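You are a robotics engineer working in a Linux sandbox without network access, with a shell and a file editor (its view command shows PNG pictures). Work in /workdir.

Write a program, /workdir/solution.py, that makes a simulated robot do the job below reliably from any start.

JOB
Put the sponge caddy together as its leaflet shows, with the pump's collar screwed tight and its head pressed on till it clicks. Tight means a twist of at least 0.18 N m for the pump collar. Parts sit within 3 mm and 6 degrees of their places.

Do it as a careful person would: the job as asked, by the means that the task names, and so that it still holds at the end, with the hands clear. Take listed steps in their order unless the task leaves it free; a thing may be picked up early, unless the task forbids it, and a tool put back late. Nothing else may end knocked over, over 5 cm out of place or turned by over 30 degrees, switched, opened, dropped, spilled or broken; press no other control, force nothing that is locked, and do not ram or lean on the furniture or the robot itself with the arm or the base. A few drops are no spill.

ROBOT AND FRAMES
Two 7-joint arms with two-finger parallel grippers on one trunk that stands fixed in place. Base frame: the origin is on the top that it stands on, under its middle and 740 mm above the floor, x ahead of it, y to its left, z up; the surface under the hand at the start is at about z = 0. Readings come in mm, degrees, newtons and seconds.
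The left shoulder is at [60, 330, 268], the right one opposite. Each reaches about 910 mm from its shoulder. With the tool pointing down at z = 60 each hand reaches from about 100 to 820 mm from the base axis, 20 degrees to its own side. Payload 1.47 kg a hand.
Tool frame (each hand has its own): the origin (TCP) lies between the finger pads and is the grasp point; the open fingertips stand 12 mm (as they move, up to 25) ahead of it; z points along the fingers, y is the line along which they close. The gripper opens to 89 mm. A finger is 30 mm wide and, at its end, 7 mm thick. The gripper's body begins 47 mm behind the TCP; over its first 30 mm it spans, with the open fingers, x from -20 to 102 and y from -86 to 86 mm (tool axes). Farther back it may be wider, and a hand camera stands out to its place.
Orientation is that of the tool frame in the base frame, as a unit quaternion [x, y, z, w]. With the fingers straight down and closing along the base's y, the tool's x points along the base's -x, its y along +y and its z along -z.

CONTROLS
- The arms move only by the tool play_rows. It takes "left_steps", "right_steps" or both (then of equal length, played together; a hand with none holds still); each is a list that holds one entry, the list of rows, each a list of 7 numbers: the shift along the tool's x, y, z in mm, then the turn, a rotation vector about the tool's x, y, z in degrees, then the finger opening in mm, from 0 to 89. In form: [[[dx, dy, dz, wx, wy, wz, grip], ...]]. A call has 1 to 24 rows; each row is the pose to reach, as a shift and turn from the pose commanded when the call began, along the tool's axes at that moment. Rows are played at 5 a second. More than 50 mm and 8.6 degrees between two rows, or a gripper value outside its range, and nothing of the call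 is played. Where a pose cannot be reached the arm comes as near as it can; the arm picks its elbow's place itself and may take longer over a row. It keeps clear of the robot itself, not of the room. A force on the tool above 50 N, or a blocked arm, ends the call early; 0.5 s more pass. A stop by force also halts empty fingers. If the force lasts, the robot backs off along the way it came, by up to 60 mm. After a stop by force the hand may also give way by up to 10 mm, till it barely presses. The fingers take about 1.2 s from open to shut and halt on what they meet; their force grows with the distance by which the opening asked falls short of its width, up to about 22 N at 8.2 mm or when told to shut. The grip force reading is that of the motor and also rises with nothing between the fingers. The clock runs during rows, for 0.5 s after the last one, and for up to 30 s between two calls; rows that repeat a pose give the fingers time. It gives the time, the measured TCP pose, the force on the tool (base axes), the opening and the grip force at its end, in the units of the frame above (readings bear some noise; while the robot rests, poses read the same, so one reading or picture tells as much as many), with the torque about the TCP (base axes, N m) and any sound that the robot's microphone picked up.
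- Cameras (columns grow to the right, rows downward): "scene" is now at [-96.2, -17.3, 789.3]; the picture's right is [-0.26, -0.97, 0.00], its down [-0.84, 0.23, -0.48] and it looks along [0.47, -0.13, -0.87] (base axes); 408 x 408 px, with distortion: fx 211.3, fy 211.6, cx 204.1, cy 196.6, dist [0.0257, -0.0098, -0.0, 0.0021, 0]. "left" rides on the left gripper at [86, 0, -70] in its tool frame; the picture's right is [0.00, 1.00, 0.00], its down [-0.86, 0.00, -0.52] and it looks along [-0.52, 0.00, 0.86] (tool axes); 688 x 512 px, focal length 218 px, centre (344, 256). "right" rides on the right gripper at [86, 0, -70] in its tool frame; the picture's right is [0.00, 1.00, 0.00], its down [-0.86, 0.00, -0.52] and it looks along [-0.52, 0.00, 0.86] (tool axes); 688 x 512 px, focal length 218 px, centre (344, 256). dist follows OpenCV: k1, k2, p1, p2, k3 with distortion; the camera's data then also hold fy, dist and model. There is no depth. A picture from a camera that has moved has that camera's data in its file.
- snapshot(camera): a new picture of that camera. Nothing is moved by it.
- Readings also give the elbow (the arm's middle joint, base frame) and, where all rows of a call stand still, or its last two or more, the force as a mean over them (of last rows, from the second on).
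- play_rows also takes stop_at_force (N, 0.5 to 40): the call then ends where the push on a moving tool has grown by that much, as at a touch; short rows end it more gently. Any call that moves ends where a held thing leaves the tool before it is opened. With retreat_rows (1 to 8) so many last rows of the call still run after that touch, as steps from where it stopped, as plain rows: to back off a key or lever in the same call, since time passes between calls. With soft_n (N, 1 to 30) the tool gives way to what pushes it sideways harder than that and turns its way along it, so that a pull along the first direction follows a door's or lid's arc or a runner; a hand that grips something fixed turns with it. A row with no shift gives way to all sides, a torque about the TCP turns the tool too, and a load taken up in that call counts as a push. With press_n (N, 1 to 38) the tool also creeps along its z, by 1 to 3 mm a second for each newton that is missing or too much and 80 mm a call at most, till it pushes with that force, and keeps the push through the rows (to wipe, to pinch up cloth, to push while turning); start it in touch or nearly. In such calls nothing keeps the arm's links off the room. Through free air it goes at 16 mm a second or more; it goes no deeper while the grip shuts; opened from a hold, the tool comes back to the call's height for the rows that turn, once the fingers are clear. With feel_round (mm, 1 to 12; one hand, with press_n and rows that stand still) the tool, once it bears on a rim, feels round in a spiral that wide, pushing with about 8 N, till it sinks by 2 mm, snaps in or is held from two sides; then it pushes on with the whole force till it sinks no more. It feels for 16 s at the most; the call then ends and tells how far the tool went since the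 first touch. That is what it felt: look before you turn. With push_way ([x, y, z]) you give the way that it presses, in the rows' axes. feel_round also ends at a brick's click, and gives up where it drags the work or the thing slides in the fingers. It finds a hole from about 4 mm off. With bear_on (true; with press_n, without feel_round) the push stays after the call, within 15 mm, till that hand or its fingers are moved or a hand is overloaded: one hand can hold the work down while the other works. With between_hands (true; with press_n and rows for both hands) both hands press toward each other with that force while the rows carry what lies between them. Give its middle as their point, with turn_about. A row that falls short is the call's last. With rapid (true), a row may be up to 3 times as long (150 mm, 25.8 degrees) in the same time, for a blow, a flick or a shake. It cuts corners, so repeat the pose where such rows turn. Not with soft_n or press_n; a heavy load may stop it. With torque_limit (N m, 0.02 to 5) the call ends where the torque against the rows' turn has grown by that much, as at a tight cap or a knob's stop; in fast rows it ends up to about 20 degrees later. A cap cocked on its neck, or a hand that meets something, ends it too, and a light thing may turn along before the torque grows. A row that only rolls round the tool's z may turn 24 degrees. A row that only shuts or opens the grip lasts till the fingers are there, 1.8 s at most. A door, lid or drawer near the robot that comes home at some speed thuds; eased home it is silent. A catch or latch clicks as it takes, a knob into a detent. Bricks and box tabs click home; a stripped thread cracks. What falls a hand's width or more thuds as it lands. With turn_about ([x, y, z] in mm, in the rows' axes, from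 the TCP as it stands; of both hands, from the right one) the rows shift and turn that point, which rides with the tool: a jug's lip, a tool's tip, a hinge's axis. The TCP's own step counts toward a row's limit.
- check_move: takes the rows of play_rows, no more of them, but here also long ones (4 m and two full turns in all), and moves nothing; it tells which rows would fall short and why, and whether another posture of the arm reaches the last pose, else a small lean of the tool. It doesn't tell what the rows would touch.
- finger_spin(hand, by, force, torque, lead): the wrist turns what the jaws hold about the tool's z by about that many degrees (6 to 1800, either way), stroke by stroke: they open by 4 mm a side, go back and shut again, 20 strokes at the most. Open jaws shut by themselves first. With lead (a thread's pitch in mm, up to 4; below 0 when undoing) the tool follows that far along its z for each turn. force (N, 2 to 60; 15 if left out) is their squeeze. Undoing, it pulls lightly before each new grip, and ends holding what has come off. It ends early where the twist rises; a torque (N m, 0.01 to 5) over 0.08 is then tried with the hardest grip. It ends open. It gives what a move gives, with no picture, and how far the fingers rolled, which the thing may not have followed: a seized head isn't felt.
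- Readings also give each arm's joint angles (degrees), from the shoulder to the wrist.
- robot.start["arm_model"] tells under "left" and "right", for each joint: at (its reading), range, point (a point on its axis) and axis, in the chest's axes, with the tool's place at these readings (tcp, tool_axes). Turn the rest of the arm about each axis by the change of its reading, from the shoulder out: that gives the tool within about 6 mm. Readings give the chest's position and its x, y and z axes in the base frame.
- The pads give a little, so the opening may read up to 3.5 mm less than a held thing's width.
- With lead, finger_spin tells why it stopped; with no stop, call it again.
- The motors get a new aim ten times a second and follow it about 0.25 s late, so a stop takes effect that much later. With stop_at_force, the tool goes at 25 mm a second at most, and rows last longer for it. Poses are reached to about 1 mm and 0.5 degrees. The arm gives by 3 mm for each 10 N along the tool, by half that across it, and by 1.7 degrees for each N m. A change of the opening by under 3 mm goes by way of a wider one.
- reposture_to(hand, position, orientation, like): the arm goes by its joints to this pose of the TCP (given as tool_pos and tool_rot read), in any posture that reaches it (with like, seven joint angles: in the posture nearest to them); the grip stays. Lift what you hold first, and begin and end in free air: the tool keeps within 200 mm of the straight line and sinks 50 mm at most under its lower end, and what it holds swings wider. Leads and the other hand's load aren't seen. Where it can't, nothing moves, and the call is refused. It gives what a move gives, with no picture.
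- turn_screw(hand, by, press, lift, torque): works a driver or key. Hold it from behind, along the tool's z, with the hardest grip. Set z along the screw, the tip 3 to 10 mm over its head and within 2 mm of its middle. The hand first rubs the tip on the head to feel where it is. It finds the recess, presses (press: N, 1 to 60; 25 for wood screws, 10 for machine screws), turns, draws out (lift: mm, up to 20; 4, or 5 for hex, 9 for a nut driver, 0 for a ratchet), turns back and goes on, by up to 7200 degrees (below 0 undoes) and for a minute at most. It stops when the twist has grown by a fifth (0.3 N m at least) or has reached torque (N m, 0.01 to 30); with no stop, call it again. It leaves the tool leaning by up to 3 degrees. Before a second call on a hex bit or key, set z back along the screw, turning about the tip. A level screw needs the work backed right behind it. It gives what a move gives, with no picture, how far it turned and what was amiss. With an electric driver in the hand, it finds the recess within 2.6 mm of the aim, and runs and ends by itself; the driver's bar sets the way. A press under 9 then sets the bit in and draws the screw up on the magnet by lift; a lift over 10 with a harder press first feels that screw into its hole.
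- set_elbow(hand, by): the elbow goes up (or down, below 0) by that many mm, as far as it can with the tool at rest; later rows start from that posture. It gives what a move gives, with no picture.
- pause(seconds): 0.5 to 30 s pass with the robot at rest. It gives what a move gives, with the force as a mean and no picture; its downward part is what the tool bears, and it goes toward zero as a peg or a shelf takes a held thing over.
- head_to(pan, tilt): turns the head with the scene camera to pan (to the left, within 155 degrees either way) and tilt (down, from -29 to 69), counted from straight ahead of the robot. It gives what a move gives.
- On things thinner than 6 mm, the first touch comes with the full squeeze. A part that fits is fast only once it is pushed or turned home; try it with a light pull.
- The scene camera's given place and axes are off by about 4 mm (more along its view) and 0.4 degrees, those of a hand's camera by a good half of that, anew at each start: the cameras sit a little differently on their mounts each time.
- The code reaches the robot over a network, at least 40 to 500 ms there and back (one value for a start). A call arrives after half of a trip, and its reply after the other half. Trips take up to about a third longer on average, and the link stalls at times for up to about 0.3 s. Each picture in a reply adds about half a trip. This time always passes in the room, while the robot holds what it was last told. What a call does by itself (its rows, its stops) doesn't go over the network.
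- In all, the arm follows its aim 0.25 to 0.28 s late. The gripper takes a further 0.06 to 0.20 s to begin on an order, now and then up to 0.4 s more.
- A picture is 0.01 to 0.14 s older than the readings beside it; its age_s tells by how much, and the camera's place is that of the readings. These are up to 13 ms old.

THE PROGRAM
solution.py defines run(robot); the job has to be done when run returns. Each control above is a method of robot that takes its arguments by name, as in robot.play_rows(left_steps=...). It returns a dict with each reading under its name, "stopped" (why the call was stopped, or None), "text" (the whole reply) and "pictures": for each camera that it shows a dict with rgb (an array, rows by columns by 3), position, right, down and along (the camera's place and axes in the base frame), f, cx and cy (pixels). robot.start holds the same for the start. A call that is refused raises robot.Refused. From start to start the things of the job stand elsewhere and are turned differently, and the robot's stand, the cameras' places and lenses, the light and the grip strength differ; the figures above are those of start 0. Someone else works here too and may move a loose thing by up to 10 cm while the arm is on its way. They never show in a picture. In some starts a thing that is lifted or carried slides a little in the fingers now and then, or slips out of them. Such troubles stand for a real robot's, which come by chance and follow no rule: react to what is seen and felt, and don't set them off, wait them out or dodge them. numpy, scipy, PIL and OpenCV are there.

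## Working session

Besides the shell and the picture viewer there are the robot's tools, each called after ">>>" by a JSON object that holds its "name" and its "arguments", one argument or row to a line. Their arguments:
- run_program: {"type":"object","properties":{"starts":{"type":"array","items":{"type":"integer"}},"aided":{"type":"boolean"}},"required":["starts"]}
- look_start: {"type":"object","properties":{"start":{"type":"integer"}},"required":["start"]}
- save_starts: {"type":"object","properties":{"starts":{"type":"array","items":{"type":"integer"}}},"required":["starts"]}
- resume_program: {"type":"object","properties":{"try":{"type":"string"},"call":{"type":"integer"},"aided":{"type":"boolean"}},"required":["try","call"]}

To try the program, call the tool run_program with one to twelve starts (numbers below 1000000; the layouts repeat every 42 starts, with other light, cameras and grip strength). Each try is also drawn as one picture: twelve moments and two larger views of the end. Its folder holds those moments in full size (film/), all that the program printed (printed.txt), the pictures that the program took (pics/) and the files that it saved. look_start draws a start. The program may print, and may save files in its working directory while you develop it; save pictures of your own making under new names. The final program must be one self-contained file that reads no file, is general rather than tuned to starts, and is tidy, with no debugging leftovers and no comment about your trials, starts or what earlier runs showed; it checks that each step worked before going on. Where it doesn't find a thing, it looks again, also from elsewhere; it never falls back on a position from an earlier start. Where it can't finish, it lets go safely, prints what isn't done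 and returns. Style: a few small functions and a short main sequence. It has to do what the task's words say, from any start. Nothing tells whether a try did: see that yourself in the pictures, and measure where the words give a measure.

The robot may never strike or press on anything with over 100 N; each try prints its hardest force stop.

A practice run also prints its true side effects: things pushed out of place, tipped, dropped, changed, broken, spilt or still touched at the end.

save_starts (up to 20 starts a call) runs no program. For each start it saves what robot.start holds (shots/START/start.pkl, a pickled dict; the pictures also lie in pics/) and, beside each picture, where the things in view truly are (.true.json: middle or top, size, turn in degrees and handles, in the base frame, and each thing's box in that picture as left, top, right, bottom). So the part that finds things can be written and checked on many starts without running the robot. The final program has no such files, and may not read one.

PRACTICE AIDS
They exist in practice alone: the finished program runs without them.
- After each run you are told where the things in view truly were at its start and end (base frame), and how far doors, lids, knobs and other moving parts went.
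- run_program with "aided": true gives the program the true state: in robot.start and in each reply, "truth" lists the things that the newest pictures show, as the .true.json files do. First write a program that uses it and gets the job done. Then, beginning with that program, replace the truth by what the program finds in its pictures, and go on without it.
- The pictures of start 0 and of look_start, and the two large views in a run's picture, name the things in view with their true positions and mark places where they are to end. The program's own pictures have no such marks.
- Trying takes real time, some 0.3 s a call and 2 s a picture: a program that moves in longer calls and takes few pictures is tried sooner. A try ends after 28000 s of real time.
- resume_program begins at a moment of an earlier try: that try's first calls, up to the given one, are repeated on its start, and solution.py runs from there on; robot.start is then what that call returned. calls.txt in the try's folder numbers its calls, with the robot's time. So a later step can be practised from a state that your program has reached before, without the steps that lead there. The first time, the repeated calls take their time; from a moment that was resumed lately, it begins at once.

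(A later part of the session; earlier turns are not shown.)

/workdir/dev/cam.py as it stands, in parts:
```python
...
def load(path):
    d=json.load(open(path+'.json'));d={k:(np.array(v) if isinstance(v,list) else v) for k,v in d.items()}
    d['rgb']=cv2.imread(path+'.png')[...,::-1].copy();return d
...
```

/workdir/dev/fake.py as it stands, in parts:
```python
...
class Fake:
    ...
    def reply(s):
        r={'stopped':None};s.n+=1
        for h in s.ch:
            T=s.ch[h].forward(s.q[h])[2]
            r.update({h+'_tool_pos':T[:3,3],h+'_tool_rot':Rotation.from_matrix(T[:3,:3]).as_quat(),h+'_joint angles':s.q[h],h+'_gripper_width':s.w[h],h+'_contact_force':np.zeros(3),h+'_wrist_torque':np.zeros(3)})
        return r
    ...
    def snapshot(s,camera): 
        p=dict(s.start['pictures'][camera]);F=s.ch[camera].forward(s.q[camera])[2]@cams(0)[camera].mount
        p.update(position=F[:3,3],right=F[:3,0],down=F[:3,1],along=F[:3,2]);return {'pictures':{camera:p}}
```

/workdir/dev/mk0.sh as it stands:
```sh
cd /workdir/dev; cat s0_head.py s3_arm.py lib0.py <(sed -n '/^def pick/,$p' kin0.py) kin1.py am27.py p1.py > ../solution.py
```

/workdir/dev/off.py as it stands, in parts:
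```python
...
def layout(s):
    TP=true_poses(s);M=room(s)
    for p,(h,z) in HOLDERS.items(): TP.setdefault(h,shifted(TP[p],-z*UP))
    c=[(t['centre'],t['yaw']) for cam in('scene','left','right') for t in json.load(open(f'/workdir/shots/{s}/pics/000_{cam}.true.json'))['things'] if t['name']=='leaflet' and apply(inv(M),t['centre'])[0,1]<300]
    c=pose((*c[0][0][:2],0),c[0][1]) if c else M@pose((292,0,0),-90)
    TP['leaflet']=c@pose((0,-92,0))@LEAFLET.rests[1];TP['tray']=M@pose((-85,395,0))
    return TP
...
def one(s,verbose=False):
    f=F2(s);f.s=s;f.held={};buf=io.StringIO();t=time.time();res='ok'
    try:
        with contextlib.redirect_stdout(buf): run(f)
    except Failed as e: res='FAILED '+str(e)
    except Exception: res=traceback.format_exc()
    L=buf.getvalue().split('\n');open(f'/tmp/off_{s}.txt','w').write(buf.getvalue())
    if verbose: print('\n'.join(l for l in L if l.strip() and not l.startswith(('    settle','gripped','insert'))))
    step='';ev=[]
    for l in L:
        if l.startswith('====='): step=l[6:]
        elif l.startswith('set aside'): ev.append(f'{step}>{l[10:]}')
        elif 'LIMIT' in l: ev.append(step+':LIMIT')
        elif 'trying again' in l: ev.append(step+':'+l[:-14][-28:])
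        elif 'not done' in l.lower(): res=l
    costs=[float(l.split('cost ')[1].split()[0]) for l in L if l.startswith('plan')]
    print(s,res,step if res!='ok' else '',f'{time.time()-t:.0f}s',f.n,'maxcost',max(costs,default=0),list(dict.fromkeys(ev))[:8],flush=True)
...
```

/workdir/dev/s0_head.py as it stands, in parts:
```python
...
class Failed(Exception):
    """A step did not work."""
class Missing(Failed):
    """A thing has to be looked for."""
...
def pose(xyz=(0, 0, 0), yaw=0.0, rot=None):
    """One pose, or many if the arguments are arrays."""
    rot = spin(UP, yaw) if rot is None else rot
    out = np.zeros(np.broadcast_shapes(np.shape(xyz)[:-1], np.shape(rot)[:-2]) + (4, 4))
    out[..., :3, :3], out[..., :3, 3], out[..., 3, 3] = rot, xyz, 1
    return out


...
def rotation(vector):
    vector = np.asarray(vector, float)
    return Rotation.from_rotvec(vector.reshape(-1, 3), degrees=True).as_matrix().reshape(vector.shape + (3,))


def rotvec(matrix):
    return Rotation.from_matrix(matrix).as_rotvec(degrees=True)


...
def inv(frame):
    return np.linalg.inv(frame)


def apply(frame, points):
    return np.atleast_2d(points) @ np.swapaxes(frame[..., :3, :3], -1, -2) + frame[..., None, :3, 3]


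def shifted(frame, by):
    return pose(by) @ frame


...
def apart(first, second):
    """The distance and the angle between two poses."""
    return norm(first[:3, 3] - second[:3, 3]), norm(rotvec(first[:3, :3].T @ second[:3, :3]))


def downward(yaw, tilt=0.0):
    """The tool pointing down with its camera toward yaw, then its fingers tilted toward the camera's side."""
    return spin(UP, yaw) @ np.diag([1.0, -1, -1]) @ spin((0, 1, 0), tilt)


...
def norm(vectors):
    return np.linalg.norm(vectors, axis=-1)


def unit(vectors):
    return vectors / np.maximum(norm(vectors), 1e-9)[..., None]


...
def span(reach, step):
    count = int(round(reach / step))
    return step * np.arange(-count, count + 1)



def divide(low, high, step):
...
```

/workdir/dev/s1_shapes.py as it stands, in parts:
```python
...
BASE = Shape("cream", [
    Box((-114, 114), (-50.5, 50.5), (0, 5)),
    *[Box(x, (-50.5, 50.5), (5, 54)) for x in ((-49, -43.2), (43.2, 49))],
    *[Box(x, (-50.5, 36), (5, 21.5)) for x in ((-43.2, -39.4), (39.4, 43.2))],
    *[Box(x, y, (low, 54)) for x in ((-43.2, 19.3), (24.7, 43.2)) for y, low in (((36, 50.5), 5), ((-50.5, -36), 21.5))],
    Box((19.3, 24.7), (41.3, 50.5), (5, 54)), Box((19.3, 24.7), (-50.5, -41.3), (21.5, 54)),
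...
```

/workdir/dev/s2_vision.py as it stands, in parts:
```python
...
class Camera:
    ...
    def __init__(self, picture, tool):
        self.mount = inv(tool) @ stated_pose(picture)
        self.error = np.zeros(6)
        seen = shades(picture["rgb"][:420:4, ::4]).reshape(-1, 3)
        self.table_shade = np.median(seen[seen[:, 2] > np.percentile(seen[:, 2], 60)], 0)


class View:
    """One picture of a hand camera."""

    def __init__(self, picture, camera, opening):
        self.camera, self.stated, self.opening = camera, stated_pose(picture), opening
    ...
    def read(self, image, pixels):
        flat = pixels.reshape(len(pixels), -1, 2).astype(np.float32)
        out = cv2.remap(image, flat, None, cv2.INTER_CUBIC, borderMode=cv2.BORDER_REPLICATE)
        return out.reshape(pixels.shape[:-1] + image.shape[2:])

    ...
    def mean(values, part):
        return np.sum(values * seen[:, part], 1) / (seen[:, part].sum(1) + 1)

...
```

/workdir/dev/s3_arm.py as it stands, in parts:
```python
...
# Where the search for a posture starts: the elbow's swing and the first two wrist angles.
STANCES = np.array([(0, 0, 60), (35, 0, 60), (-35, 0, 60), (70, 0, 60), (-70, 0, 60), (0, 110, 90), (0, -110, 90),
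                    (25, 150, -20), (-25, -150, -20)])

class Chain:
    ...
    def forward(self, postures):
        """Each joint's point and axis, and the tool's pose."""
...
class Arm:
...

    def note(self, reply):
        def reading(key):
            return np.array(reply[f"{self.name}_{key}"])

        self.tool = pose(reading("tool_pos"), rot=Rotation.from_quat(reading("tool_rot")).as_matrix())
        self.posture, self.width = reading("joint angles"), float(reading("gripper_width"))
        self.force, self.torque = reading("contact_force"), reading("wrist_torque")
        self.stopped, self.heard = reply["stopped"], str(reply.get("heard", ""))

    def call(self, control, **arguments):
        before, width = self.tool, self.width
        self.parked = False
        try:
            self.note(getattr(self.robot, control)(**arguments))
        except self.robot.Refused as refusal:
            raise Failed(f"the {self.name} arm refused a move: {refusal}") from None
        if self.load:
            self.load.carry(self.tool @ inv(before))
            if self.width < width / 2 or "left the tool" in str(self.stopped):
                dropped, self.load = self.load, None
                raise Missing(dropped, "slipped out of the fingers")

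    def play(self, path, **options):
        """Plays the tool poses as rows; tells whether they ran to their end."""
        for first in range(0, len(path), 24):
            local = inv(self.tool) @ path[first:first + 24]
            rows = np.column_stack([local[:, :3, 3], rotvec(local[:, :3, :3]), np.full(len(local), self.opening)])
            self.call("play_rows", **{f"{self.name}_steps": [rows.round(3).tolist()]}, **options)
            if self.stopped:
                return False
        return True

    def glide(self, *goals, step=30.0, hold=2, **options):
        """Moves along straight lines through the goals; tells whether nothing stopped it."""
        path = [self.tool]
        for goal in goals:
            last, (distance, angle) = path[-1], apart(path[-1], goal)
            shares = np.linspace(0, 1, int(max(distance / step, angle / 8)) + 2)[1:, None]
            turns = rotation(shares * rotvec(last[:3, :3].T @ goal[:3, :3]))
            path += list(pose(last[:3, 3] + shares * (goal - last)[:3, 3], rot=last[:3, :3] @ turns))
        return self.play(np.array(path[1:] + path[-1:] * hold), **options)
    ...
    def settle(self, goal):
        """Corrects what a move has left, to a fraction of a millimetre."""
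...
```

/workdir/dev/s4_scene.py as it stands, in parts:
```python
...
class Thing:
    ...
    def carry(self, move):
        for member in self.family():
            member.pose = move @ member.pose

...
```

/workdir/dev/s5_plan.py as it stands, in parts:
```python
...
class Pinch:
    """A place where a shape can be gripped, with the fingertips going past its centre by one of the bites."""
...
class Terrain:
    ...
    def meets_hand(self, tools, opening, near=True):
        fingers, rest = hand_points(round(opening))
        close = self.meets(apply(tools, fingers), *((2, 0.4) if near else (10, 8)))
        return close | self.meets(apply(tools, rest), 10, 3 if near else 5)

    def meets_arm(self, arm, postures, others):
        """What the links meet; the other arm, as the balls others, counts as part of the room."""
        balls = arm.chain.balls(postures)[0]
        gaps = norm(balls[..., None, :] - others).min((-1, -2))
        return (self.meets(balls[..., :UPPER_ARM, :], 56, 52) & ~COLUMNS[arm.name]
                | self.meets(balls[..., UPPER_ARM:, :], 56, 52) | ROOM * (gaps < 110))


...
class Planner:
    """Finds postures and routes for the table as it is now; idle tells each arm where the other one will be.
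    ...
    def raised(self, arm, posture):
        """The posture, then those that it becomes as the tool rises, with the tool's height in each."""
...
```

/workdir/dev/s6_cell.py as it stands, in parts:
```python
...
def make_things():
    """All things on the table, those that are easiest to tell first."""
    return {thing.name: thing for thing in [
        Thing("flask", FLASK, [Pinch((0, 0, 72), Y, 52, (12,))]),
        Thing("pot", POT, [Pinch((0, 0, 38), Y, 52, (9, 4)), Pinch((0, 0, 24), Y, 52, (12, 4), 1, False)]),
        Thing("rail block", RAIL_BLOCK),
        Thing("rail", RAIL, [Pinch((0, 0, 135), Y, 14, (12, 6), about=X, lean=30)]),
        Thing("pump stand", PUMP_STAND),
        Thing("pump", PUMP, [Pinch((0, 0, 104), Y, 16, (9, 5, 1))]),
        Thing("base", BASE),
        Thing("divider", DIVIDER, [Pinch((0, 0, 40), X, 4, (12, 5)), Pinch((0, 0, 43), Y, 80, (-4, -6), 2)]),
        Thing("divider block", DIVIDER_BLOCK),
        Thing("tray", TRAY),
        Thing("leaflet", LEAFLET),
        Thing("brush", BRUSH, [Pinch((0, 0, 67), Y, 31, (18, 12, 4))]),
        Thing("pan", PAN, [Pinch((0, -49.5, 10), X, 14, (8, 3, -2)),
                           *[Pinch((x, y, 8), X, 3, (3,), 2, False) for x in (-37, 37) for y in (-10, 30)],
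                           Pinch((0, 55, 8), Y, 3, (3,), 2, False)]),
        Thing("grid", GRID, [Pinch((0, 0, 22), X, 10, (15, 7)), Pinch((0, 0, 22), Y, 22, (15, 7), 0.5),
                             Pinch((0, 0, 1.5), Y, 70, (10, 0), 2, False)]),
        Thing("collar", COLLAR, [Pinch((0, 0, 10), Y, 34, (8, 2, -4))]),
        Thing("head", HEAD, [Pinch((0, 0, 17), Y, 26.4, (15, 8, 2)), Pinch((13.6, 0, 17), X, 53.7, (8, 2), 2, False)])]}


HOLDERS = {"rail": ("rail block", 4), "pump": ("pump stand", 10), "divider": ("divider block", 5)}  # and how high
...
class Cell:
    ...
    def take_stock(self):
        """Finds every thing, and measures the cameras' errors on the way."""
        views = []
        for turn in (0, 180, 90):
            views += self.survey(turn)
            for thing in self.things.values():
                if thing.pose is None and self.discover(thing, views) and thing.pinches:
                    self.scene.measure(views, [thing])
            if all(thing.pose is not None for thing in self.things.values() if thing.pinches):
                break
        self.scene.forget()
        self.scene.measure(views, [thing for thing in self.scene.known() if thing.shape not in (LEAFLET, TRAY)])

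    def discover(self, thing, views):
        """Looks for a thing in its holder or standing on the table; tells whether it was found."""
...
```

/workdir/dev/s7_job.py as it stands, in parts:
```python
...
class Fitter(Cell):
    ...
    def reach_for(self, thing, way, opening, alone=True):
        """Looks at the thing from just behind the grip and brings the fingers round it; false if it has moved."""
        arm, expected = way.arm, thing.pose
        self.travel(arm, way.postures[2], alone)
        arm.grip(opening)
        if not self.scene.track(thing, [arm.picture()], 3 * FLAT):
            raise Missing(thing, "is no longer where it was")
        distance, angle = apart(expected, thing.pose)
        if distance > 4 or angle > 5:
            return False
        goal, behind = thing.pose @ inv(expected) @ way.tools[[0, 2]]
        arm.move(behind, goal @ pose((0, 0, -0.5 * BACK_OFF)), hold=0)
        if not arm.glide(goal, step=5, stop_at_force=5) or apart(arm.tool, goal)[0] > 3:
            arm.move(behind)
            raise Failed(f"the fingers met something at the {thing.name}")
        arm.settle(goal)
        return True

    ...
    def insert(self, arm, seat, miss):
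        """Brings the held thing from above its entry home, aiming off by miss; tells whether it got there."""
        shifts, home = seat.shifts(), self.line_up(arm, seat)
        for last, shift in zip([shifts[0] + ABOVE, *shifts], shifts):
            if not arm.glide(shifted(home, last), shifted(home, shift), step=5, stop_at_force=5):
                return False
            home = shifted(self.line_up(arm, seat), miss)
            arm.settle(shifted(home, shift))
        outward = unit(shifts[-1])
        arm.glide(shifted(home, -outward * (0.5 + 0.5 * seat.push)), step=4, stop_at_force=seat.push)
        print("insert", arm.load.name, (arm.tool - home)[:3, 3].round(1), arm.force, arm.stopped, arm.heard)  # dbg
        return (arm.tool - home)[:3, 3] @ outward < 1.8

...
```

View /workdir/dev/a.png

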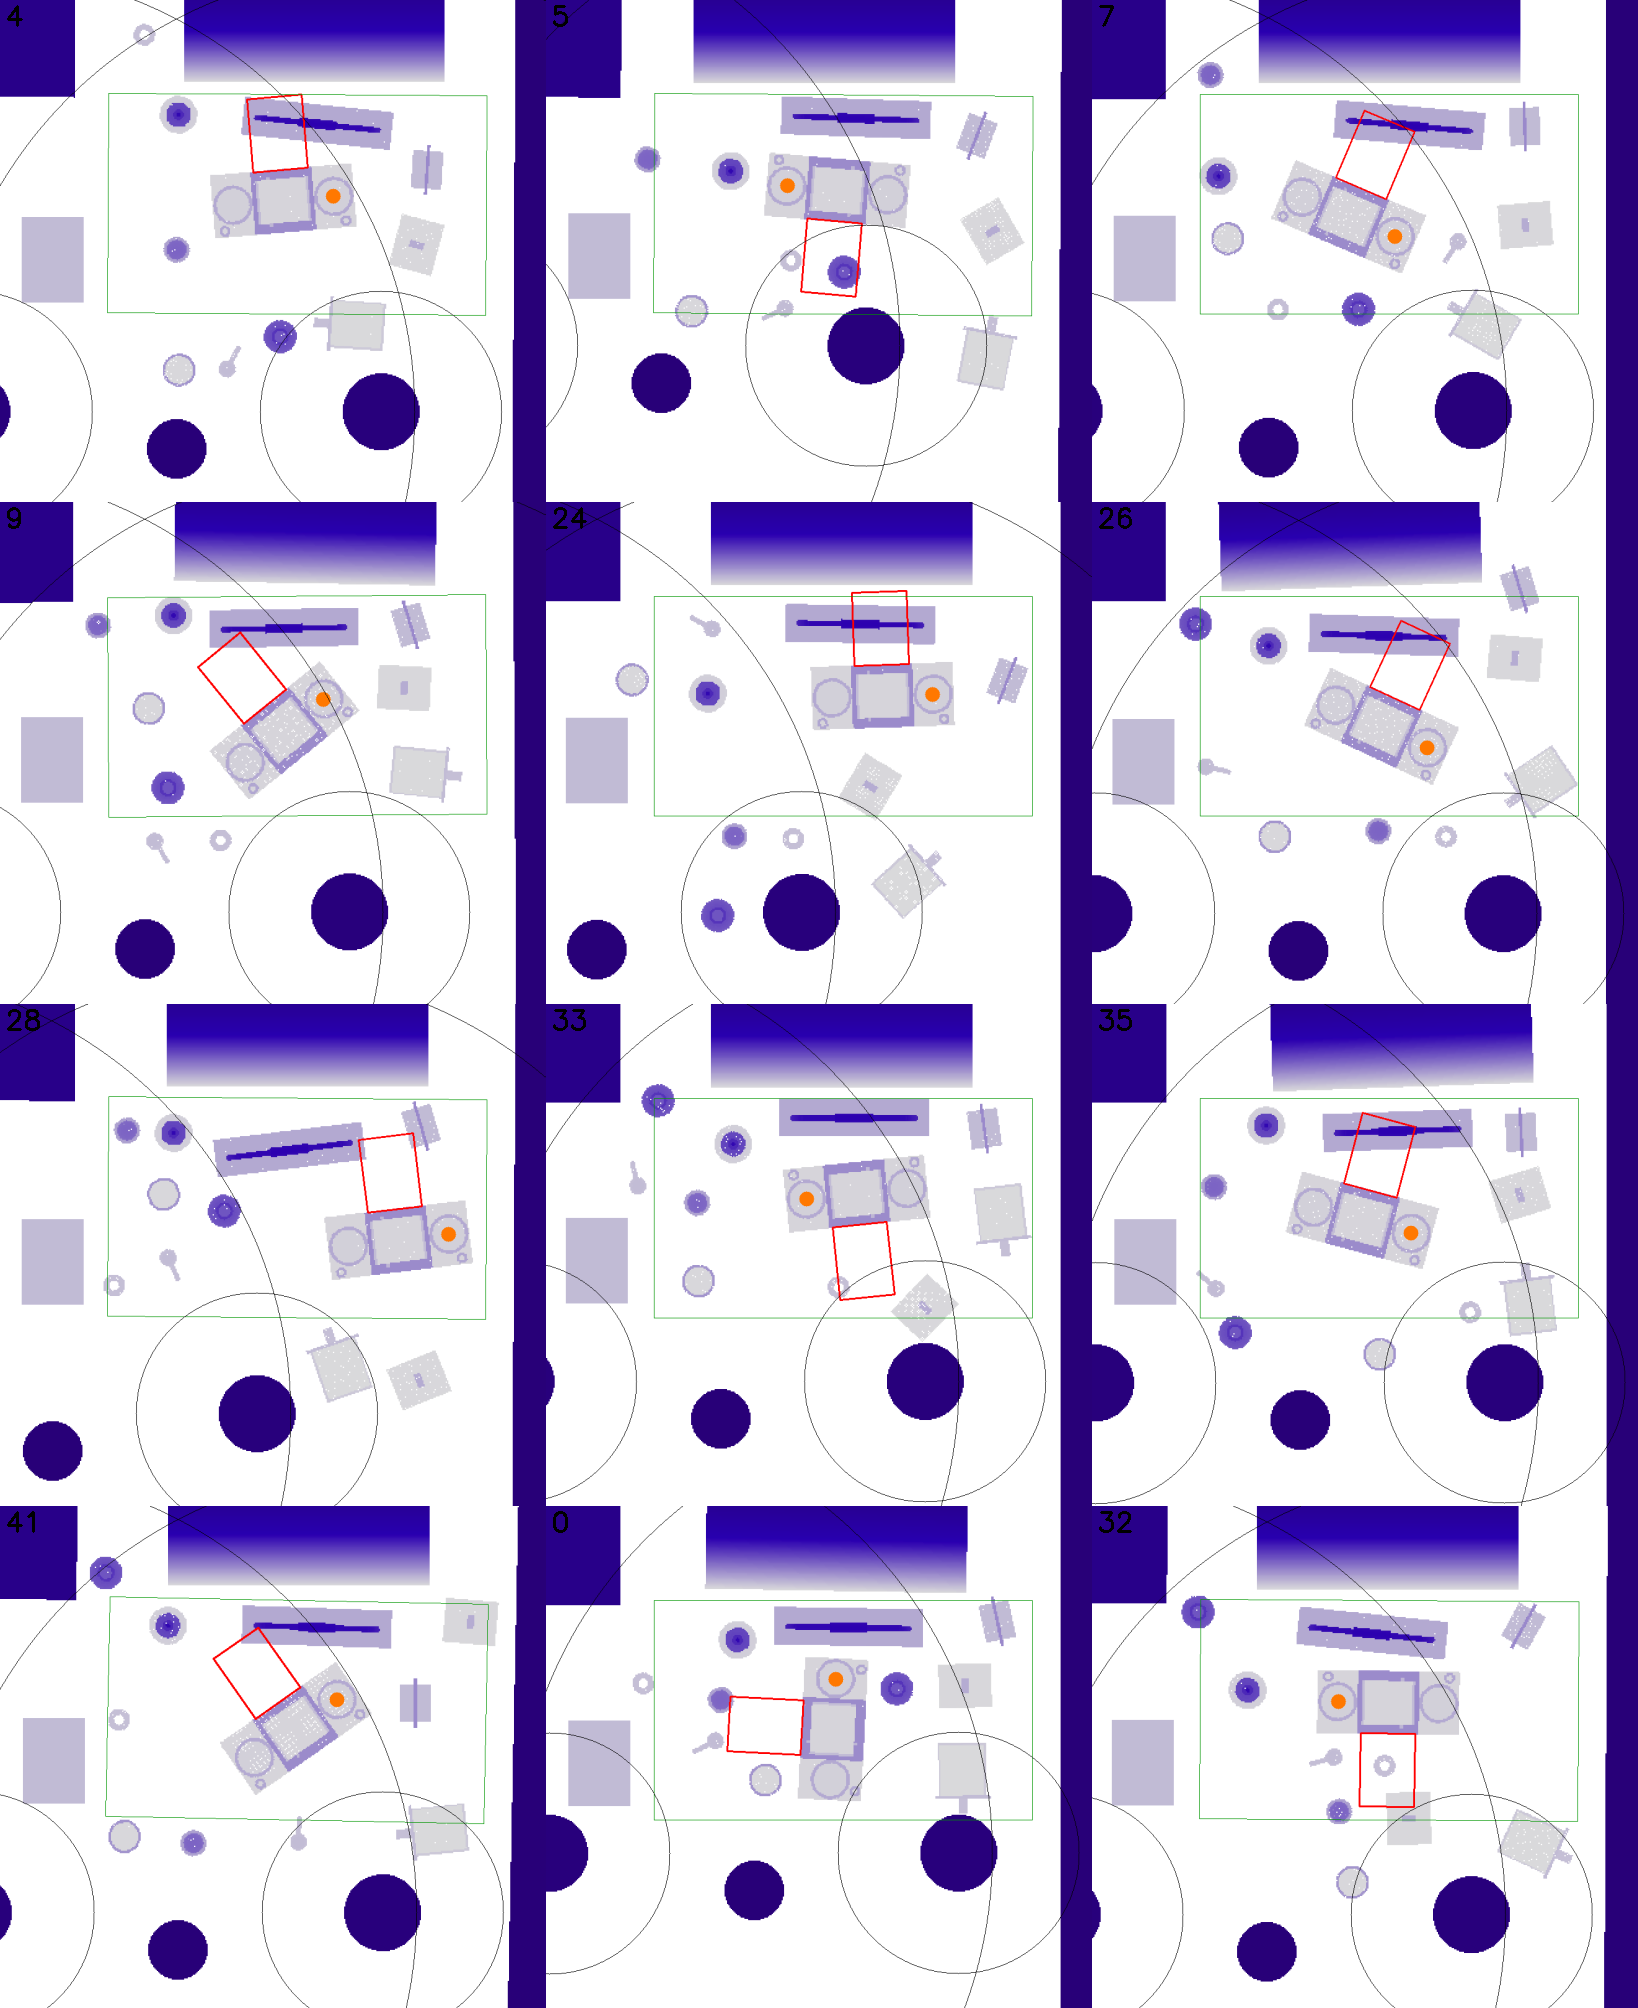

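```bash
cd /workdir/dev; python3 - <<'EOF'
import re
def sub(f,a,b,n=1):
    s=open(f).read(); assert a in s,(f,a); open(f,'w').write(s.replace(a,b,n))
# arm
sub('s3_arm.py','''(0, 110, 90), (0, -110, 90),
                    (25, 150, -20), (-25, -150, -20)])''','''(0, 110, 90), (0, -110, 90)])''')
s=open('s3_arm.py').read()
a=s.index('    def note(self, reply):');
s=s[:a]+'''    def note(self, reply):
        def reading(key):
            return np.array(reply[f"{self.name}_{key}"])

        self.tool = self.aim = pose(reading("tool_pos"), rot=Rotation.from_quat(reading("tool_rot")).as_matrix())
        self.posture, self.width = reading("joint angles"), float(reading("gripper_width"))
        self.force, self.torque = reading("contact_force"), reading("wrist_torque")
        self.stopped, self.heard, self.text = reply["stopped"], str(reply.get("heard", "")), reply["text"]

    def call(self, control, **arguments):
        before, width = self.tool, self.width
        self.parked = False
        try:
            self.note(getattr(self.robot, control)(**arguments))
        except self.robot.Refused as refusal:
            raise Failed(f"the {self.name} arm refused a move: {refusal}") from None
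        if self.load:
            self.load.carry(self.tool @ inv(before))
            if self.width < width / 2 or "left the tool" in str(self.stopped):
                dropped, self.load = self.load, None
                raise Missing(dropped, "slipped out of the fingers")

    def play(self, path, **options):
        """Plays the tool poses as rows; tells whether they ran to their end.

        Rows count from the commanded pose. It cannot be read, so aim estimates it from rows and readings."""
        for first in range(0, len(path), 24):
            part = path[first:first + 24]
            local = inv(self.aim) @ part
            rows = np.column_stack([local[:, :3, 3], rotvec(local[:, :3, :3]), np.full(len(local), self.opening)])
            self.call("play_rows", **{f"{self.name}_steps": [rows.round(3).tolist()]}, **options)
            if self.stopped:
                return False
            if np.all(np.less(apart(self.tool, part[-1]), (2, 1))):
                self.aim = between(part[-1], self.tool, 0.3)
        return True

    def glide(self, *goals, step=30.0, hold=2, **options):
        """Moves along straight lines through the goals; tells whether nothing stopped it."""
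        path = [self.aim]
        for goal in goals:
            distance, angle = apart(path[-1], goal)
            path += list(between(path[-1], goal, np.linspace(0, 1, int(max(distance / step, angle / 8)) + 2)[1:, None]))
        return self.play(np.array(path[1:] + path[-1:] * hold), **options)

    def move(self, *goals, **options):
        """A glide that has to get there."""
        if not self.glide(*goals, **options) or apart(self.tool, goals[-1])[0] > 6:
            raise Failed(f"the {self.name} hand did not get where it should: {self.stopped or 'out of reach'}")

    def ease(self):
        """Gives way to what presses on the tool."""
        for _ in range(4):
            if norm(self.force) > 3.5:
                self.glide(shifted(self.aim, 0.4 * (self.force - 2 * unit(self.force))))

    def swing(self, posture, splits=2):
        """Goes to a posture with all joints turning evenly."""
        goal = self.chain.forward(posture)[2]
        if np.abs(posture - self.posture).max() < 2:
            return
        try:
            self.call("reposture_to", hand=self.name, position=goal[:3, 3].tolist(), like=posture.tolist(),
                      orientation=Rotation.from_matrix(goal[:3, :3]).as_quat().tolist())
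        except Failed as trouble:
            if isinstance(trouble, Missing) or not splits:
                raise
            print("   split", trouble)  # dbg
            for part in ((self.posture + posture) / 2, posture):
                self.swing(part, splits - 1)
        if self.stopped:
            raise Failed(f"the {self.name} arm was stopped: {self.stopped}")

    def grip(self, opening):
        self.opening = float(min(opening, 89))
        self.play(self.aim[None])

    def picture(self):
        return View(self.robot.snapshot(camera=self.name)["pictures"][self.name], self.camera, self.width)
'''
open('s3_arm.py','w').write(s)
sub('s0_head.py','''def downward(''','''def between(first, second, share):
    turn = rotation(share * rotvec(first[:3, :3].T @ second[:3, :3]))
    return pose(first[:3, 3] + share * (second - first)[:3, 3], rot=first[:3, :3] @ turn)


def downward(''')
sub('s0_head.py','''    return step * np.arange(-count, count + 1)


''','''    return step * np.arange(-count, count + 1)

''')
sub('s7_job.py','''        arm.settle(goal)
''','')
sub('s7_job.py','''            arm.settle(shifted(home, shift))
''','''            arm.glide(shifted(home, shift))
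''')
sub('s2_vision.py','''        self.table_shade = np.median(seen[seen[:, 2] > np.percentile(seen[:, 2], 60)], 0)
''','''        self.table_shade = np.median(seen[seen[:, 2] > np.percentile(seen[:, 2], 60)], 0)

    def takes_in(self, tools, points):
        """What share of the points is in the picture, above the hand's body, at each pose of the tool."""
        across, down, depth = np.moveaxis(apply(inv(tools @ self.mount), points), -1, 0)
        return np.mean((np.abs(across) < 1.45 * depth) & (np.abs(down + 0.17 * depth) < 0.9 * depth), -1)
''')
sub('s6_cell.py','Thing("base", BASE),','''Thing("base", BASE, [*[Pinch((0, y, 42), Y, 14.5, (15, 9)) for y in (-43.25, 43.25)],
                             *[Pinch((x, 0, 42), X, 5.8, (6,), 1) for x in (-46.1, 46.1)]]),''')
sub('s6_cell.py','''self.discover(thing, views) and thing.pinches:''','''self.discover(thing, views) and thing.pinches:''')
EOF
cat > t13.py <<'EOF'
from off import *
_route=Planner.route
def route(self,arm,goal,cargo):
    try: return _route(self,arm,goal,cargo)
    except Failed:
        ups,downs=self.raised(arm,arm.posture),self.raised(arm,goal)
        for nm,side in(('up',ups),('down',downs)):
            q=np.array([p for z,p in side]);T=arm.chain.forward(q)[2]
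            print(arm.name,nm,q[0].round(),T[0,:3,3].round(),[round(z) for z,p in side][-1],'arm',self.terrain.meets_arm(arm,q,self.idle[arm]),'hand',self.terrain.meets_hand(T,arm.width,near=False),file=sys.stderr)
        raise SystemExit
Planner.route=route
try: one(int(sys.argv[1]))
except SystemExit: pass
EOF
for s in 3 6 15 17 18 22; do echo $s; timeout 100 python3 t13.py $s 2>&1 | cut -c1-400; done
```

```text
3
3 Traceback (most recent call last):
  File "/workdir/dev/off.py", line 38, in one
    with contextlib.redirect_stdout(buf): run(f)
                                          ~~~^^^
  File "/workdir/dev/s8_main.py", line 71, in run
    cell.persist(lambda: cell.advance(cell.things[name], cell.seat(name)))
    ~~~~~~~~~~~~^^^^^^^^^^^^^^^^^^^^^^^^^^^^^^^^^^^^^^^^^^^^^^^^^^^^^^^^^^
  File "/workdir/dev/s7_job.py", line 248, in persist
    if action():
       ~~~~~~^^
  File "/workdir/dev/s8_main.py", line 71, in <lambda>
    cell.persist(lambda: cell.advance(cell.things[name], cell.seat(name)))
                         ~~~~~~~~~~~~^^^^^^^^^^^^^^^^^^^^^^^^^^^^^^^^^^^^
  File "/workdir/dev/s7_job.py", line 102, in advance
    self.carry_out(thing, seat, plan)
    ~~~~~~~~~~~~~~^^^^^^^^^^^^^^^^^^^
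  File "/workdir/dev/s7_job.py", line 118, in carry_out
    if self.make_room([plan.take, plan.leave], cargo, depth) and self.take(thing, plan):
       ~~~~~~~~~~~~~~^^^^^^^^^^^^^^^^^^^^^^^^^^^^^^^^^^^^^^^
  File "/workdir/dev/s7_job.py", line 128, in make_room
    self.set_aside(blockers[0], points[points[:, 2] < 130], depth + 1)
    ~~~~~~~~~~~~~~^^^^^^^^^^^^^^^^^^^^^^^^^^^^^^^^^^^^^^^^^^^^^^^^^^^^
  File "/workdir/dev/s7_job.py", line 112, in set_aside
    return self.carry_out(thing, seat, plan, depth)
           ~~~~~~~~~~~~~~^^^^^^^^^^^^^^^^^^^^^^^^^^
  File "/workdir/dev/s7_job.py", line 118, in carry_out
    if self.make_room([plan.take, plan.leave], cargo, depth) and self.take(thing, plan):
                                                                 ~~~~~~~~~^^^^^^^^^^^^^
  File "/workdir/dev/off.py", line 23, in take
    def take(self,thing,plan): self.left.robot.want=plan.grip.width;return _take(self,thing,plan)
                                                                           ~~~~~^^^^^^^^^^^^^^^^^
  File "/workdir/dev/s7_job.py", line 150, in take
    if not self.reach_for(thing, plan.take, plan.grip.opening):
           ~~~~~~~~~~~~~~^^^^^^^^^^^^^^^^^^^^^^^^^^^^^^^^^^^^^
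  File "/workdir/dev/s7_job.py", line 134, in reach_for
    self.travel(arm, way.postures[2], alone)
    ~~~~~~~~~~~^^^^^^^^^^^^^^^^^^^^^^^^^^^^^
  File "/workdir/dev/s6_cell.py", line 78, in travel
    self.park(other)
    ~~~~~~~~~^^^^^^^
  File "/workdir/dev/s6_cell.py", line 71, in park
    self.travel(arm, self.parking[arm], alone=False)
    ~~~~~~~~~~~^^^^^^^^^^^^^^^^^^^^^^^^^^^^^^^^^^^^^
  File "/workdir/dev/s6_cell.py", line 85, in travel
    arm.swing(posture)
    ~~~~~~~~~^^^^^^^^^
  File "/workdir/dev/s3_arm.py", line 145, in swing
    self.call("reposture_to", hand=self.name, position=goal[:3, 3].tolist(), like=posture.tolist(),
    ~~~~~~~~~^^^^^^^^^^^^^^^^^^^^^^^^^^^^^^^^^^^^^^^^^^^^^^^^^^^^^^^^^^^^^^^^^^^^^^^^^^^^^^^^^^^^^^
              orientation=Rotation.from_matrix(goal[:3, :3]).as_quat().tolist())
              ^^^^^^^^^^^^^^^^^^^^^^^^^^^^^^^^^^^^^^^^^^^^^^^^^^^^^^^^^^^^^^^^^^
  File "/workdir/dev/s3_arm.py", line 96, in call
    self.note(getattr(self.robot, control)(**arguments))
    ~~~~~~~~~^^^^^^^^^^^^^^^^^^^^^^^^^^^^^^^^^^^^^^^^^^^
  File "/workdir/dev/s3_arm.py", line 90, in note
    self.stopped, self.heard, self.text = reply["stopped"], str(reply.get("heard", "")), reply["text"]
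                                                                                         ~~~~~^^^^^^^^
KeyError: 'text'
 pan 5s 1 maxcost 6.5 ['pan>flask']
6
6 Traceback (most recent call last):
  File "/workdir/dev/off.py", line 38, in one
    with contextlib.redirect_stdout(buf): run(f)
                                          ~~~^^^
  File "/workdir/dev/s8_main.py", line 71, in run
    cell.persist(lambda: cell.advance(cell.things[name], cell.seat(name)))
    ~~~~~~~~~~~~^^^^^^^^^^^^^^^^^^^^^^^^^^^^^^^^^^^^^^^^^^^^^^^^^^^^^^^^^^
  File "/workdir/dev/s7_job.py", line 248, in persist
    if action():
       ~~~~~~^^
  File "/workdir/dev/s8_main.py", line 71, in <lambda>
    cell.persist(lambda: cell.advance(cell.things[name], cell.seat(name)))
                         ~~~~~~~~~~~~^^^^^^^^^^^^^^^^^^^^^^^^^^^^^^^^^^^^
  File "/workdir/dev/s7_job.py", line 104, in advance
    self.set_aside(thing, np.zeros((0, 3)))
    ~~~~~~~~~~~~~~^^^^^^^^^^^^^^^^^^^^^^^^^
  File "/workdir/dev/s7_job.py", line 112, in set_aside
    return self.carry_out(thing, seat, plan, depth)
           ~~~~~~~~~~~~~~^^^^^^^^^^^^^^^^^^^^^^^^^^
  File "/workdir/dev/s7_job.py", line 118, in carry_out
    if self.make_room([plan.take, plan.leave], cargo, depth) and self.take(thing, plan):
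                                                                 ~~~~~~~~~^^^^^^^^^^^^^
  File "/workdir/dev/off.py", line 23, in take
    def take(self,thing,plan): self.left.robot.want=plan.grip.width;return _take(self,thing,plan)
                                                                           ~~~~~^^^^^^^^^^^^^^^^^
  File "/workdir/dev/s7_job.py", line 150, in take
    if not self.reach_for(thing, plan.take, plan.grip.opening):
           ~~~~~~~~~~~~~~^^^^^^^^^^^^^^^^^^^^^^^^^^^^^^^^^^^^^
  File "/workdir/dev/s7_job.py", line 134, in reach_for
    self.travel(arm, way.postures[2], alone)
    ~~~~~~~~~~~^^^^^^^^^^^^^^^^^^^^^^^^^^^^^
  File "/workdir/dev/s6_cell.py", line 78, in travel
    self.park(other)
    ~~~~~~~~~^^^^^^^
  File "/workdir/dev/s6_cell.py", line 71, in park
    self.travel(arm, self.parking[arm], alone=False)
    ~~~~~~~~~~~^^^^^^^^^^^^^^^^^^^^^^^^^^^^^^^^^^^^^
  File "/workdir/dev/s6_cell.py", line 85, in travel
    arm.swing(posture)
    ~~~~~~~~~^^^^^^^^^
  File "/workdir/dev/s3_arm.py", line 145, in swing
    self.call("reposture_to", hand=self.name, position=goal[:3, 3].tolist(), like=posture.tolist(),
    ~~~~~~~~~^^^^^^^^^^^^^^^^^^^^^^^^^^^^^^^^^^^^^^^^^^^^^^^^^^^^^^^^^^^^^^^^^^^^^^^^^^^^^^^^^^^^^^
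              orientation=Rotation.from_matrix(goal[:3, :3]).as_quat().tolist())
              ^^^^^^^^^^^^^^^^^^^^^^^^^^^^^^^^^^^^^^^^^^^^^^^^^^^^^^^^^^^^^^^^^^
  File "/workdir/dev/s3_arm.py", line 96, in call
    self.note(getattr(self.robot, control)(**arguments))
    ~~~~~~~~~^^^^^^^^^^^^^^^^^^^^^^^^^^^^^^^^^^^^^^^^^^^
  File "/workdir/dev/s3_arm.py", line 90, in note
    self.stopped, self.heard, self.text = reply["stopped"], str(reply.get("heard", "")), reply["text"]
                                                                                         ~~~~~^^^^^^^^
KeyError: 'text'
 pan 4s 1 maxcost 2.3 ['pan>pan']
15
15 Traceback (most recent call last):
  File "/workdir/dev/off.py", line 38, in one
    with contextlib.redirect_stdout(buf): run(f)
                                          ~~~^^^
  File "/workdir/dev/s8_main.py", line 71, in run
    cell.persist(lambda: cell.advance(cell.things[name], cell.seat(name)))
    ~~~~~~~~~~~~^^^^^^^^^^^^^^^^^^^^^^^^^^^^^^^^^^^^^^^^^^^^^^^^^^^^^^^^^^
  File "/workdir/dev/s7_job.py", line 248, in persist
    if action():
       ~~~~~~^^
  File "/workdir/dev/s8_main.py", line 71, in <lambda>
    cell.persist(lambda: cell.advance(cell.things[name], cell.seat(name)))
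                         ~~~~~~~~~~~~^^^^^^^^^^^^^^^^^^^^^^^^^^^^^^^^^^^^
  File "/workdir/dev/s7_job.py", line 104, in advance
    self.set_aside(thing, np.zeros((0, 3)))
    ~~~~~~~~~~~~~~^^^^^^^^^^^^^^^^^^^^^^^^^
  File "/workdir/dev/s7_job.py", line 112, in set_aside
    return self.carry_out(thing, seat, plan, depth)
           ~~~~~~~~~~~~~~^^^^^^^^^^^^^^^^^^^^^^^^^^
  File "/workdir/dev/s7_job.py", line 118, in carry_out
    if self.make_room([plan.take, plan.leave], cargo, depth) and self.take(thing, plan):
                                                                 ~~~~~~~~~^^^^^^^^^^^^^
  File "/workdir/dev/off.py", line 23, in take
    def take(self,thing,plan): self.left.robot.want=plan.grip.width;return _take(self,thing,plan)
                                                                           ~~~~~^^^^^^^^^^^^^^^^^
  File "/workdir/dev/s7_job.py", line 150, in take
    if not self.reach_for(thing, plan.take, plan.grip.opening):
           ~~~~~~~~~~~~~~^^^^^^^^^^^^^^^^^^^^^^^^^^^^^^^^^^^^^
  File "/workdir/dev/s7_job.py", line 134, in reach_for
    self.travel(arm, way.postures[2], alone)
    ~~~~~~~~~~~^^^^^^^^^^^^^^^^^^^^^^^^^^^^^
  File "/workdir/dev/s6_cell.py", line 78, in travel
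    self.park(other)
    ~~~~~~~~~^^^^^^^
  File "/workdir/dev/s6_cell.py", line 71, in park
    self.travel(arm, self.parking[arm], alone=False)
    ~~~~~~~~~~~^^^^^^^^^^^^^^^^^^^^^^^^^^^^^^^^^^^^^
  File "/workdir/dev/s6_cell.py", line 85, in travel
    arm.swing(posture)
    ~~~~~~~~~^^^^^^^^^
  File "/workdir/dev/s3_arm.py", line 145, in swing
    self.call("reposture_to", hand=self.name, position=goal[:3, 3].tolist(), like=posture.tolist(),
    ~~~~~~~~~^^^^^^^^^^^^^^^^^^^^^^^^^^^^^^^^^^^^^^^^^^^^^^^^^^^^^^^^^^^^^^^^^^^^^^^^^^^^^^^^^^^^^^
              orientation=Rotation.from_matrix(goal[:3, :3]).as_quat().tolist())
              ^^^^^^^^^^^^^^^^^^^^^^^^^^^^^^^^^^^^^^^^^^^^^^^^^^^^^^^^^^^^^^^^^^
  File "/workdir/dev/s3_arm.py", line 96, in call
    self.note(getattr(self.robot, control)(**arguments))
    ~~~~~~~~~^^^^^^^^^^^^^^^^^^^^^^^^^^^^^^^^^^^^^^^^^^^
  File "/workdir/dev/s3_arm.py", line 90, in note
    self.stopped, self.heard, self.text = reply["stopped"], str(reply.get("heard", "")), reply["text"]
                                                                                         ~~~~~^^^^^^^^
KeyError: 'text'
 pan 4s 1 maxcost 2.6 ['pan>pan']
17
17 Traceback (most recent call last):
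  File "/workdir/dev/off.py", line 38, in one
    with contextlib.redirect_stdout(buf): run(f)
                                          ~~~^^^
  File "/workdir/dev/s8_main.py", line 71, in run
    cell.persist(lambda: cell.advance(cell.things[name], cell.seat(name)))
    ~~~~~~~~~~~~^^^^^^^^^^^^^^^^^^^^^^^^^^^^^^^^^^^^^^^^^^^^^^^^^^^^^^^^^^
  File "/workdir/dev/s7_job.py", line 248, in persist
    if action():
       ~~~~~~^^
  File "/workdir/dev/s8_main.py", line 71, in <lambda>
    cell.persist(lambda: cell.advance(cell.things[name], cell.seat(name)))
                         ~~~~~~~~~~~~^^^^^^^^^^^^^^^^^^^^^^^^^^^^^^^^^^^^
  File "/workdir/dev/s7_job.py", line 104, in advance
    self.set_aside(thing, np.zeros((0, 3)))
    ~~~~~~~~~~~~~~^^^^^^^^^^^^^^^^^^^^^^^^^
  File "/workdir/dev/s7_job.py", line 112, in set_aside
    return self.carry_out(thing, seat, plan, depth)
           ~~~~~~~~~~~~~~^^^^^^^^^^^^^^^^^^^^^^^^^^
  File "/workdir/dev/s7_job.py", line 118, in carry_out
    if self.make_room([plan.take, plan.leave], cargo, depth) and self.take(thing, plan):
                                                                 ~~~~~~~~~^^^^^^^^^^^^^
  File "/workdir/dev/off.py", line 23, in take
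    def take(self,thing,plan): self.left.robot.want=plan.grip.width;return _take(self,thing,plan)
                                                                           ~~~~~^^^^^^^^^^^^^^^^^
  File "/workdir/dev/s7_job.py", line 150, in take
    if not self.reach_for(thing, plan.take, plan.grip.opening):
           ~~~~~~~~~~~~~~^^^^^^^^^^^^^^^^^^^^^^^^^^^^^^^^^^^^^
  File "/workdir/dev/s7_job.py", line 134, in reach_for
    self.travel(arm, way.postures[2], alone)
    ~~~~~~~~~~~^^^^^^^^^^^^^^^^^^^^^^^^^^^^^
  File "/workdir/dev/s6_cell.py", line 78, in travel
    self.park(other)
    ~~~~~~~~~^^^^^^^
  File "/workdir/dev/s6_cell.py", line 71, in park
    self.travel(arm, self.parking[arm], alone=False)
    ~~~~~~~~~~~^^^^^^^^^^^^^^^^^^^^^^^^^^^^^^^^^^^^^
  File "/workdir/dev/s6_cell.py", line 85, in travel
    arm.swing(posture)
    ~~~~~~~~~^^^^^^^^^
  File "/workdir/dev/s3_arm.py", line 145, in swing
    self.call("reposture_to", hand=self.name, position=goal[:3, 3].tolist(), like=posture.tolist(),
    ~~~~~~~~~^^^^^^^^^^^^^^^^^^^^^^^^^^^^^^^^^^^^^^^^^^^^^^^^^^^^^^^^^^^^^^^^^^^^^^^^^^^^^^^^^^^^^^
              orientation=Rotation.from_matrix(goal[:3, :3]).as_quat().tolist())
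              ^^^^^^^^^^^^^^^^^^^^^^^^^^^^^^^^^^^^^^^^^^^^^^^^^^^^^^^^^^^^^^^^^^
  File "/workdir/dev/s3_arm.py", line 96, in call
    self.note(getattr(self.robot, control)(**arguments))
    ~~~~~~~~~^^^^^^^^^^^^^^^^^^^^^^^^^^^^^^^^^^^^^^^^^^^
  File "/workdir/dev/s3_arm.py", line 90, in note
    self.stopped, self.heard, self.text = reply["stopped"], str(reply.get("heard", "")), reply["text"]
                                                                                         ~~~~~^^^^^^^^
KeyError: 'text'
 pan 3s 1 maxcost 1.1 ['pan>pan']
18
18 Traceback (most recent call last):
  File "/workdir/dev/off.py", line 38, in one
    with contextlib.redirect_stdout(buf): run(f)
                                          ~~~^^^
  File "/workdir/dev/s8_main.py", line 71, in run
    cell.persist(lambda: cell.advance(cell.things[name], cell.seat(name)))
    ~~~~~~~~~~~~^^^^^^^^^^^^^^^^^^^^^^^^^^^^^^^^^^^^^^^^^^^^^^^^^^^^^^^^^^
  File "/workdir/dev/s7_job.py", line 248, in persist
    if action():
       ~~~~~~^^
  File "/workdir/dev/s8_main.py", line 71, in <lambda>
    cell.persist(lambda: cell.advance(cell.things[name], cell.seat(name)))
                         ~~~~~~~~~~~~^^^^^^^^^^^^^^^^^^^^^^^^^^^^^^^^^^^^
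  File "/workdir/dev/s7_job.py", line 102, in advance
    self.carry_out(thing, seat, plan)
    ~~~~~~~~~~~~~~^^^^^^^^^^^^^^^^^^^
  File "/workdir/dev/s7_job.py", line 118, in carry_out
    if self.make_room([plan.take, plan.leave], cargo, depth) and self.take(thing, plan):
                                                                 ~~~~~~~~~^^^^^^^^^^^^^
  File "/workdir/dev/off.py", line 23, in take
    def take(self,thing,plan): self.left.robot.want=plan.grip.width;return _take(self,thing,plan)
                                                                           ~~~~~^^^^^^^^^^^^^^^^^
  File "/workdir/dev/s7_job.py", line 150, in take
    if not self.reach_for(thing, plan.take, plan.grip.opening):
           ~~~~~~~~~~~~~~^^^^^^^^^^^^^^^^^^^^^^^^^^^^^^^^^^^^^
  File "/workdir/dev/s7_job.py", line 134, in reach_for
    self.travel(arm, way.postures[2], alone)
    ~~~~~~~~~~~^^^^^^^^^^^^^^^^^^^^^^^^^^^^^
  File "/workdir/dev/s6_cell.py", line 78, in travel
    self.park(other)
    ~~~~~~~~~^^^^^^^
  File "/workdir/dev/s6_cell.py", line 71, in park
    self.travel(arm, self.parking[arm], alone=False)
    ~~~~~~~~~~~^^^^^^^^^^^^^^^^^^^^^^^^^^^^^^^^^^^^^
  File "/workdir/dev/s6_cell.py", line 85, in travel
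    arm.swing(posture)
    ~~~~~~~~~^^^^^^^^^
  File "/workdir/dev/s3_arm.py", line 145, in swing
    self.call("reposture_to", hand=self.name, position=goal[:3, 3].tolist(), like=posture.tolist(),
    ~~~~~~~~~^^^^^^^^^^^^^^^^^^^^^^^^^^^^^^^^^^^^^^^^^^^^^^^^^^^^^^^^^^^^^^^^^^^^^^^^^^^^^^^^^^^^^^
              orientation=Rotation.from_matrix(goal[:3, :3]).as_quat().tolist())
              ^^^^^^^^^^^^^^^^^^^^^^^^^^^^^^^^^^^^^^^^^^^^^^^^^^^^^^^^^^^^^^^^^^
  File "/workdir/dev/s3_arm.py", line 96, in call
    self.note(getattr(self.robot, control)(**arguments))
    ~~~~~~~~~^^^^^^^^^^^^^^^^^^^^^^^^^^^^^^^^^^^^^^^^^^^
  File "/workdir/dev/s3_arm.py", line 90, in note
    self.stopped, self.heard, self.text = reply["stopped"], str(reply.get("heard", "")), reply["text"]
                                                                                         ~~~~~^^^^^^^^
KeyError: 'text'
 pan 2s 1 maxcost 0.8 []
22
22 Traceback (most recent call last):
  File "/workdir/dev/off.py", line 38, in one
    with contextlib.redirect_stdout(buf): run(f)
                                          ~~~^^^
  File "/workdir/dev/s8_main.py", line 71, in run
    cell.persist(lambda: cell.advance(cell.things[name], cell.seat(name)))
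    ~~~~~~~~~~~~^^^^^^^^^^^^^^^^^^^^^^^^^^^^^^^^^^^^^^^^^^^^^^^^^^^^^^^^^^
  File "/workdir/dev/s7_job.py", line 248, in persist
    if action():
       ~~~~~~^^
  File "/workdir/dev/s8_main.py", line 71, in <lambda>
    cell.persist(lambda: cell.advance(cell.things[name], cell.seat(name)))
                         ~~~~~~~~~~~~^^^^^^^^^^^^^^^^^^^^^^^^^^^^^^^^^^^^
  File "/workdir/dev/s7_job.py", line 102, in advance
    self.carry_out(thing, seat, plan)
    ~~~~~~~~~~~~~~^^^^^^^^^^^^^^^^^^^
  File "/workdir/dev/s7_job.py", line 118, in carry_out
    if self.make_room([plan.take, plan.leave], cargo, depth) and self.take(thing, plan):
       ~~~~~~~~~~~~~~^^^^^^^^^^^^^^^^^^^^^^^^^^^^^^^^^^^^^^^
  File "/workdir/dev/s7_job.py", line 128, in make_room
    self.set_aside(blockers[0], points[points[:, 2] < 130], depth + 1)
    ~~~~~~~~~~~~~~^^^^^^^^^^^^^^^^^^^^^^^^^^^^^^^^^^^^^^^^^^^^^^^^^^^^
  File "/workdir/dev/s7_job.py", line 112, in set_aside
    return self.carry_out(thing, seat, plan, depth)
           ~~~~~~~~~~~~~~^^^^^^^^^^^^^^^^^^^^^^^^^^
  File "/workdir/dev/s7_job.py", line 118, in carry_out
    if self.make_room([plan.take, plan.leave], cargo, depth) and self.take(thing, plan):
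                                                                 ~~~~~~~~~^^^^^^^^^^^^^
  File "/workdir/dev/off.py", line 23, in take
    def take(self,thing,plan): self.left.robot.want=plan.grip.width;return _take(self,thing,plan)
                                                                           ~~~~~^^^^^^^^^^^^^^^^^
  File "/workdir/dev/s7_job.py", line 150, in take
    if not self.reach_for(thing, plan.take, plan.grip.opening):
           ~~~~~~~~~~~~~~^^^^^^^^^^^^^^^^^^^^^^^^^^^^^^^^^^^^^
  File "/workdir/dev/s7_job.py", line 134, in reach_for
    self.travel(arm, way.postures[2], alone)
    ~~~~~~~~~~~^^^^^^^^^^^^^^^^^^^^^^^^^^^^^
  File "/workdir/dev/s6_cell.py", line 78, in travel
    self.park(other)
    ~~~~~~~~~^^^^^^^
  File "/workdir/dev/s6_cell.py", line 71, in park
    self.travel(arm, self.parking[arm], alone=False)
    ~~~~~~~~~~~^^^^^^^^^^^^^^^^^^^^^^^^^^^^^^^^^^^^^
  File "/workdir/dev/s6_cell.py", line 85, in travel
    arm.swing(posture)
    ~~~~~~~~~^^^^^^^^^
  File "/workdir/dev/s3_arm.py", line 145, in swing
    self.call("reposture_to", hand=self.name, position=goal[:3, 3].tolist(), like=posture.tolist(),
    ~~~~~~~~~^^^^^^^^^^^^^^^^^^^^^^^^^^^^^^^^^^^^^^^^^^^^^^^^^^^^^^^^^^^^^^^^^^^^^^^^^^^^^^^^^^^^^^
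              orientation=Rotation.from_matrix(goal[:3, :3]).as_quat().tolist())
              ^^^^^^^^^^^^^^^^^^^^^^^^^^^^^^^^^^^^^^^^^^^^^^^^^^^^^^^^^^^^^^^^^^
  File "/workdir/dev/s3_arm.py", line 96, in call
    self.note(getattr(self.robot, control)(**arguments))
    ~~~~~~~~~^^^^^^^^^^^^^^^^^^^^^^^^^^^^^^^^^^^^^^^^^^^
  File "/workdir/dev/s3_arm.py", line 90, in note
    self.stopped, self.heard, self.text = reply["stopped"], str(reply.get("heard", "")), reply["text"]
                                                                                         ~~~~~^^^^^^^^
KeyError: 'text'
 pan 5s 1 maxcost 6.6 ['pan>collar']
```

```bash
cd /workdir/dev; sed -i "s/r={'stopped':None}/r={'stopped':None,'text':''}/" fake.py; sed -i "s/except Exception: res=traceback.format_exc()/except Exception: res='CRASH '+' | '.join(l.strip() for l in traceback.format_exc().split('\\\\n') if l.startswith('  File') or 'Error' in l)[-260:]/" off.py
python3 - <<'EOF'
s=open('/workdir/dev/off.py').read()
s=s.replace("    for p,(h,z) in HOLDERS.items()","    TP.setdefault('pan',M@pose((-170,-230,0),30))\n    for p,(h,z) in HOLDERS.items()")
open('/workdir/dev/off.py','w').write(s)
EOF
for s in 3 6 15 17 18 22; do echo $s; done | xargs -P 2 -I{} sh -c 'timeout 100 python3 t13.py {} 2>&1 | cut -c1-330 | head -8'
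```

```text
right up [-30. -21.   0.  84.   0. 117.  -0.] [ 311. -475.  538.] 538 arm [0] hand [0]
right down [-30. -21.   0.  84.   0. 117.  -0.] [ 311. -475.  538.] 538 arm [0] hand [0]
left up [-50. -21.   0.  84.  -0. 117.   0.] [246. 552. 538.] 538 arm [0] hand [0]
left down [ 22.  27.  41. 148.  -4. -41. 160.] [ 278. -165.  121.] 151 arm [0 0 0] hand [0 0 0]
right up [-20. -21.   0.  84.  -0. 117.   0.] [ 333. -429.  538.] 538 arm [0] hand [0]
right down [-20. -21.   0.  84.  -0. 117.   0.] [ 333. -429.  538.] 538 arm [0] hand [0]
right up [-10. -21.   0.  84.  -0. 117.  -0.] [ 346. -380.  538.] 538 arm [0] hand [0]
right down [-10. -21.   0.  84.  -0. 117.  -0.] [ 346. -380.  538.] 538 arm [0] hand [0]
right up [-20. -21.   0.  84.   0. 117.  -0.] [ 332. -429.  538.] 538 arm [0] hand [0]
right down [-20. -21.   0.  84.   0. 117.  -0.] [ 332. -429.  538.] 538 arm [0] hand [0]
17 FAILED the work does not get on pan 45s 754 maxcost 1.1 ['pan>pan']
```

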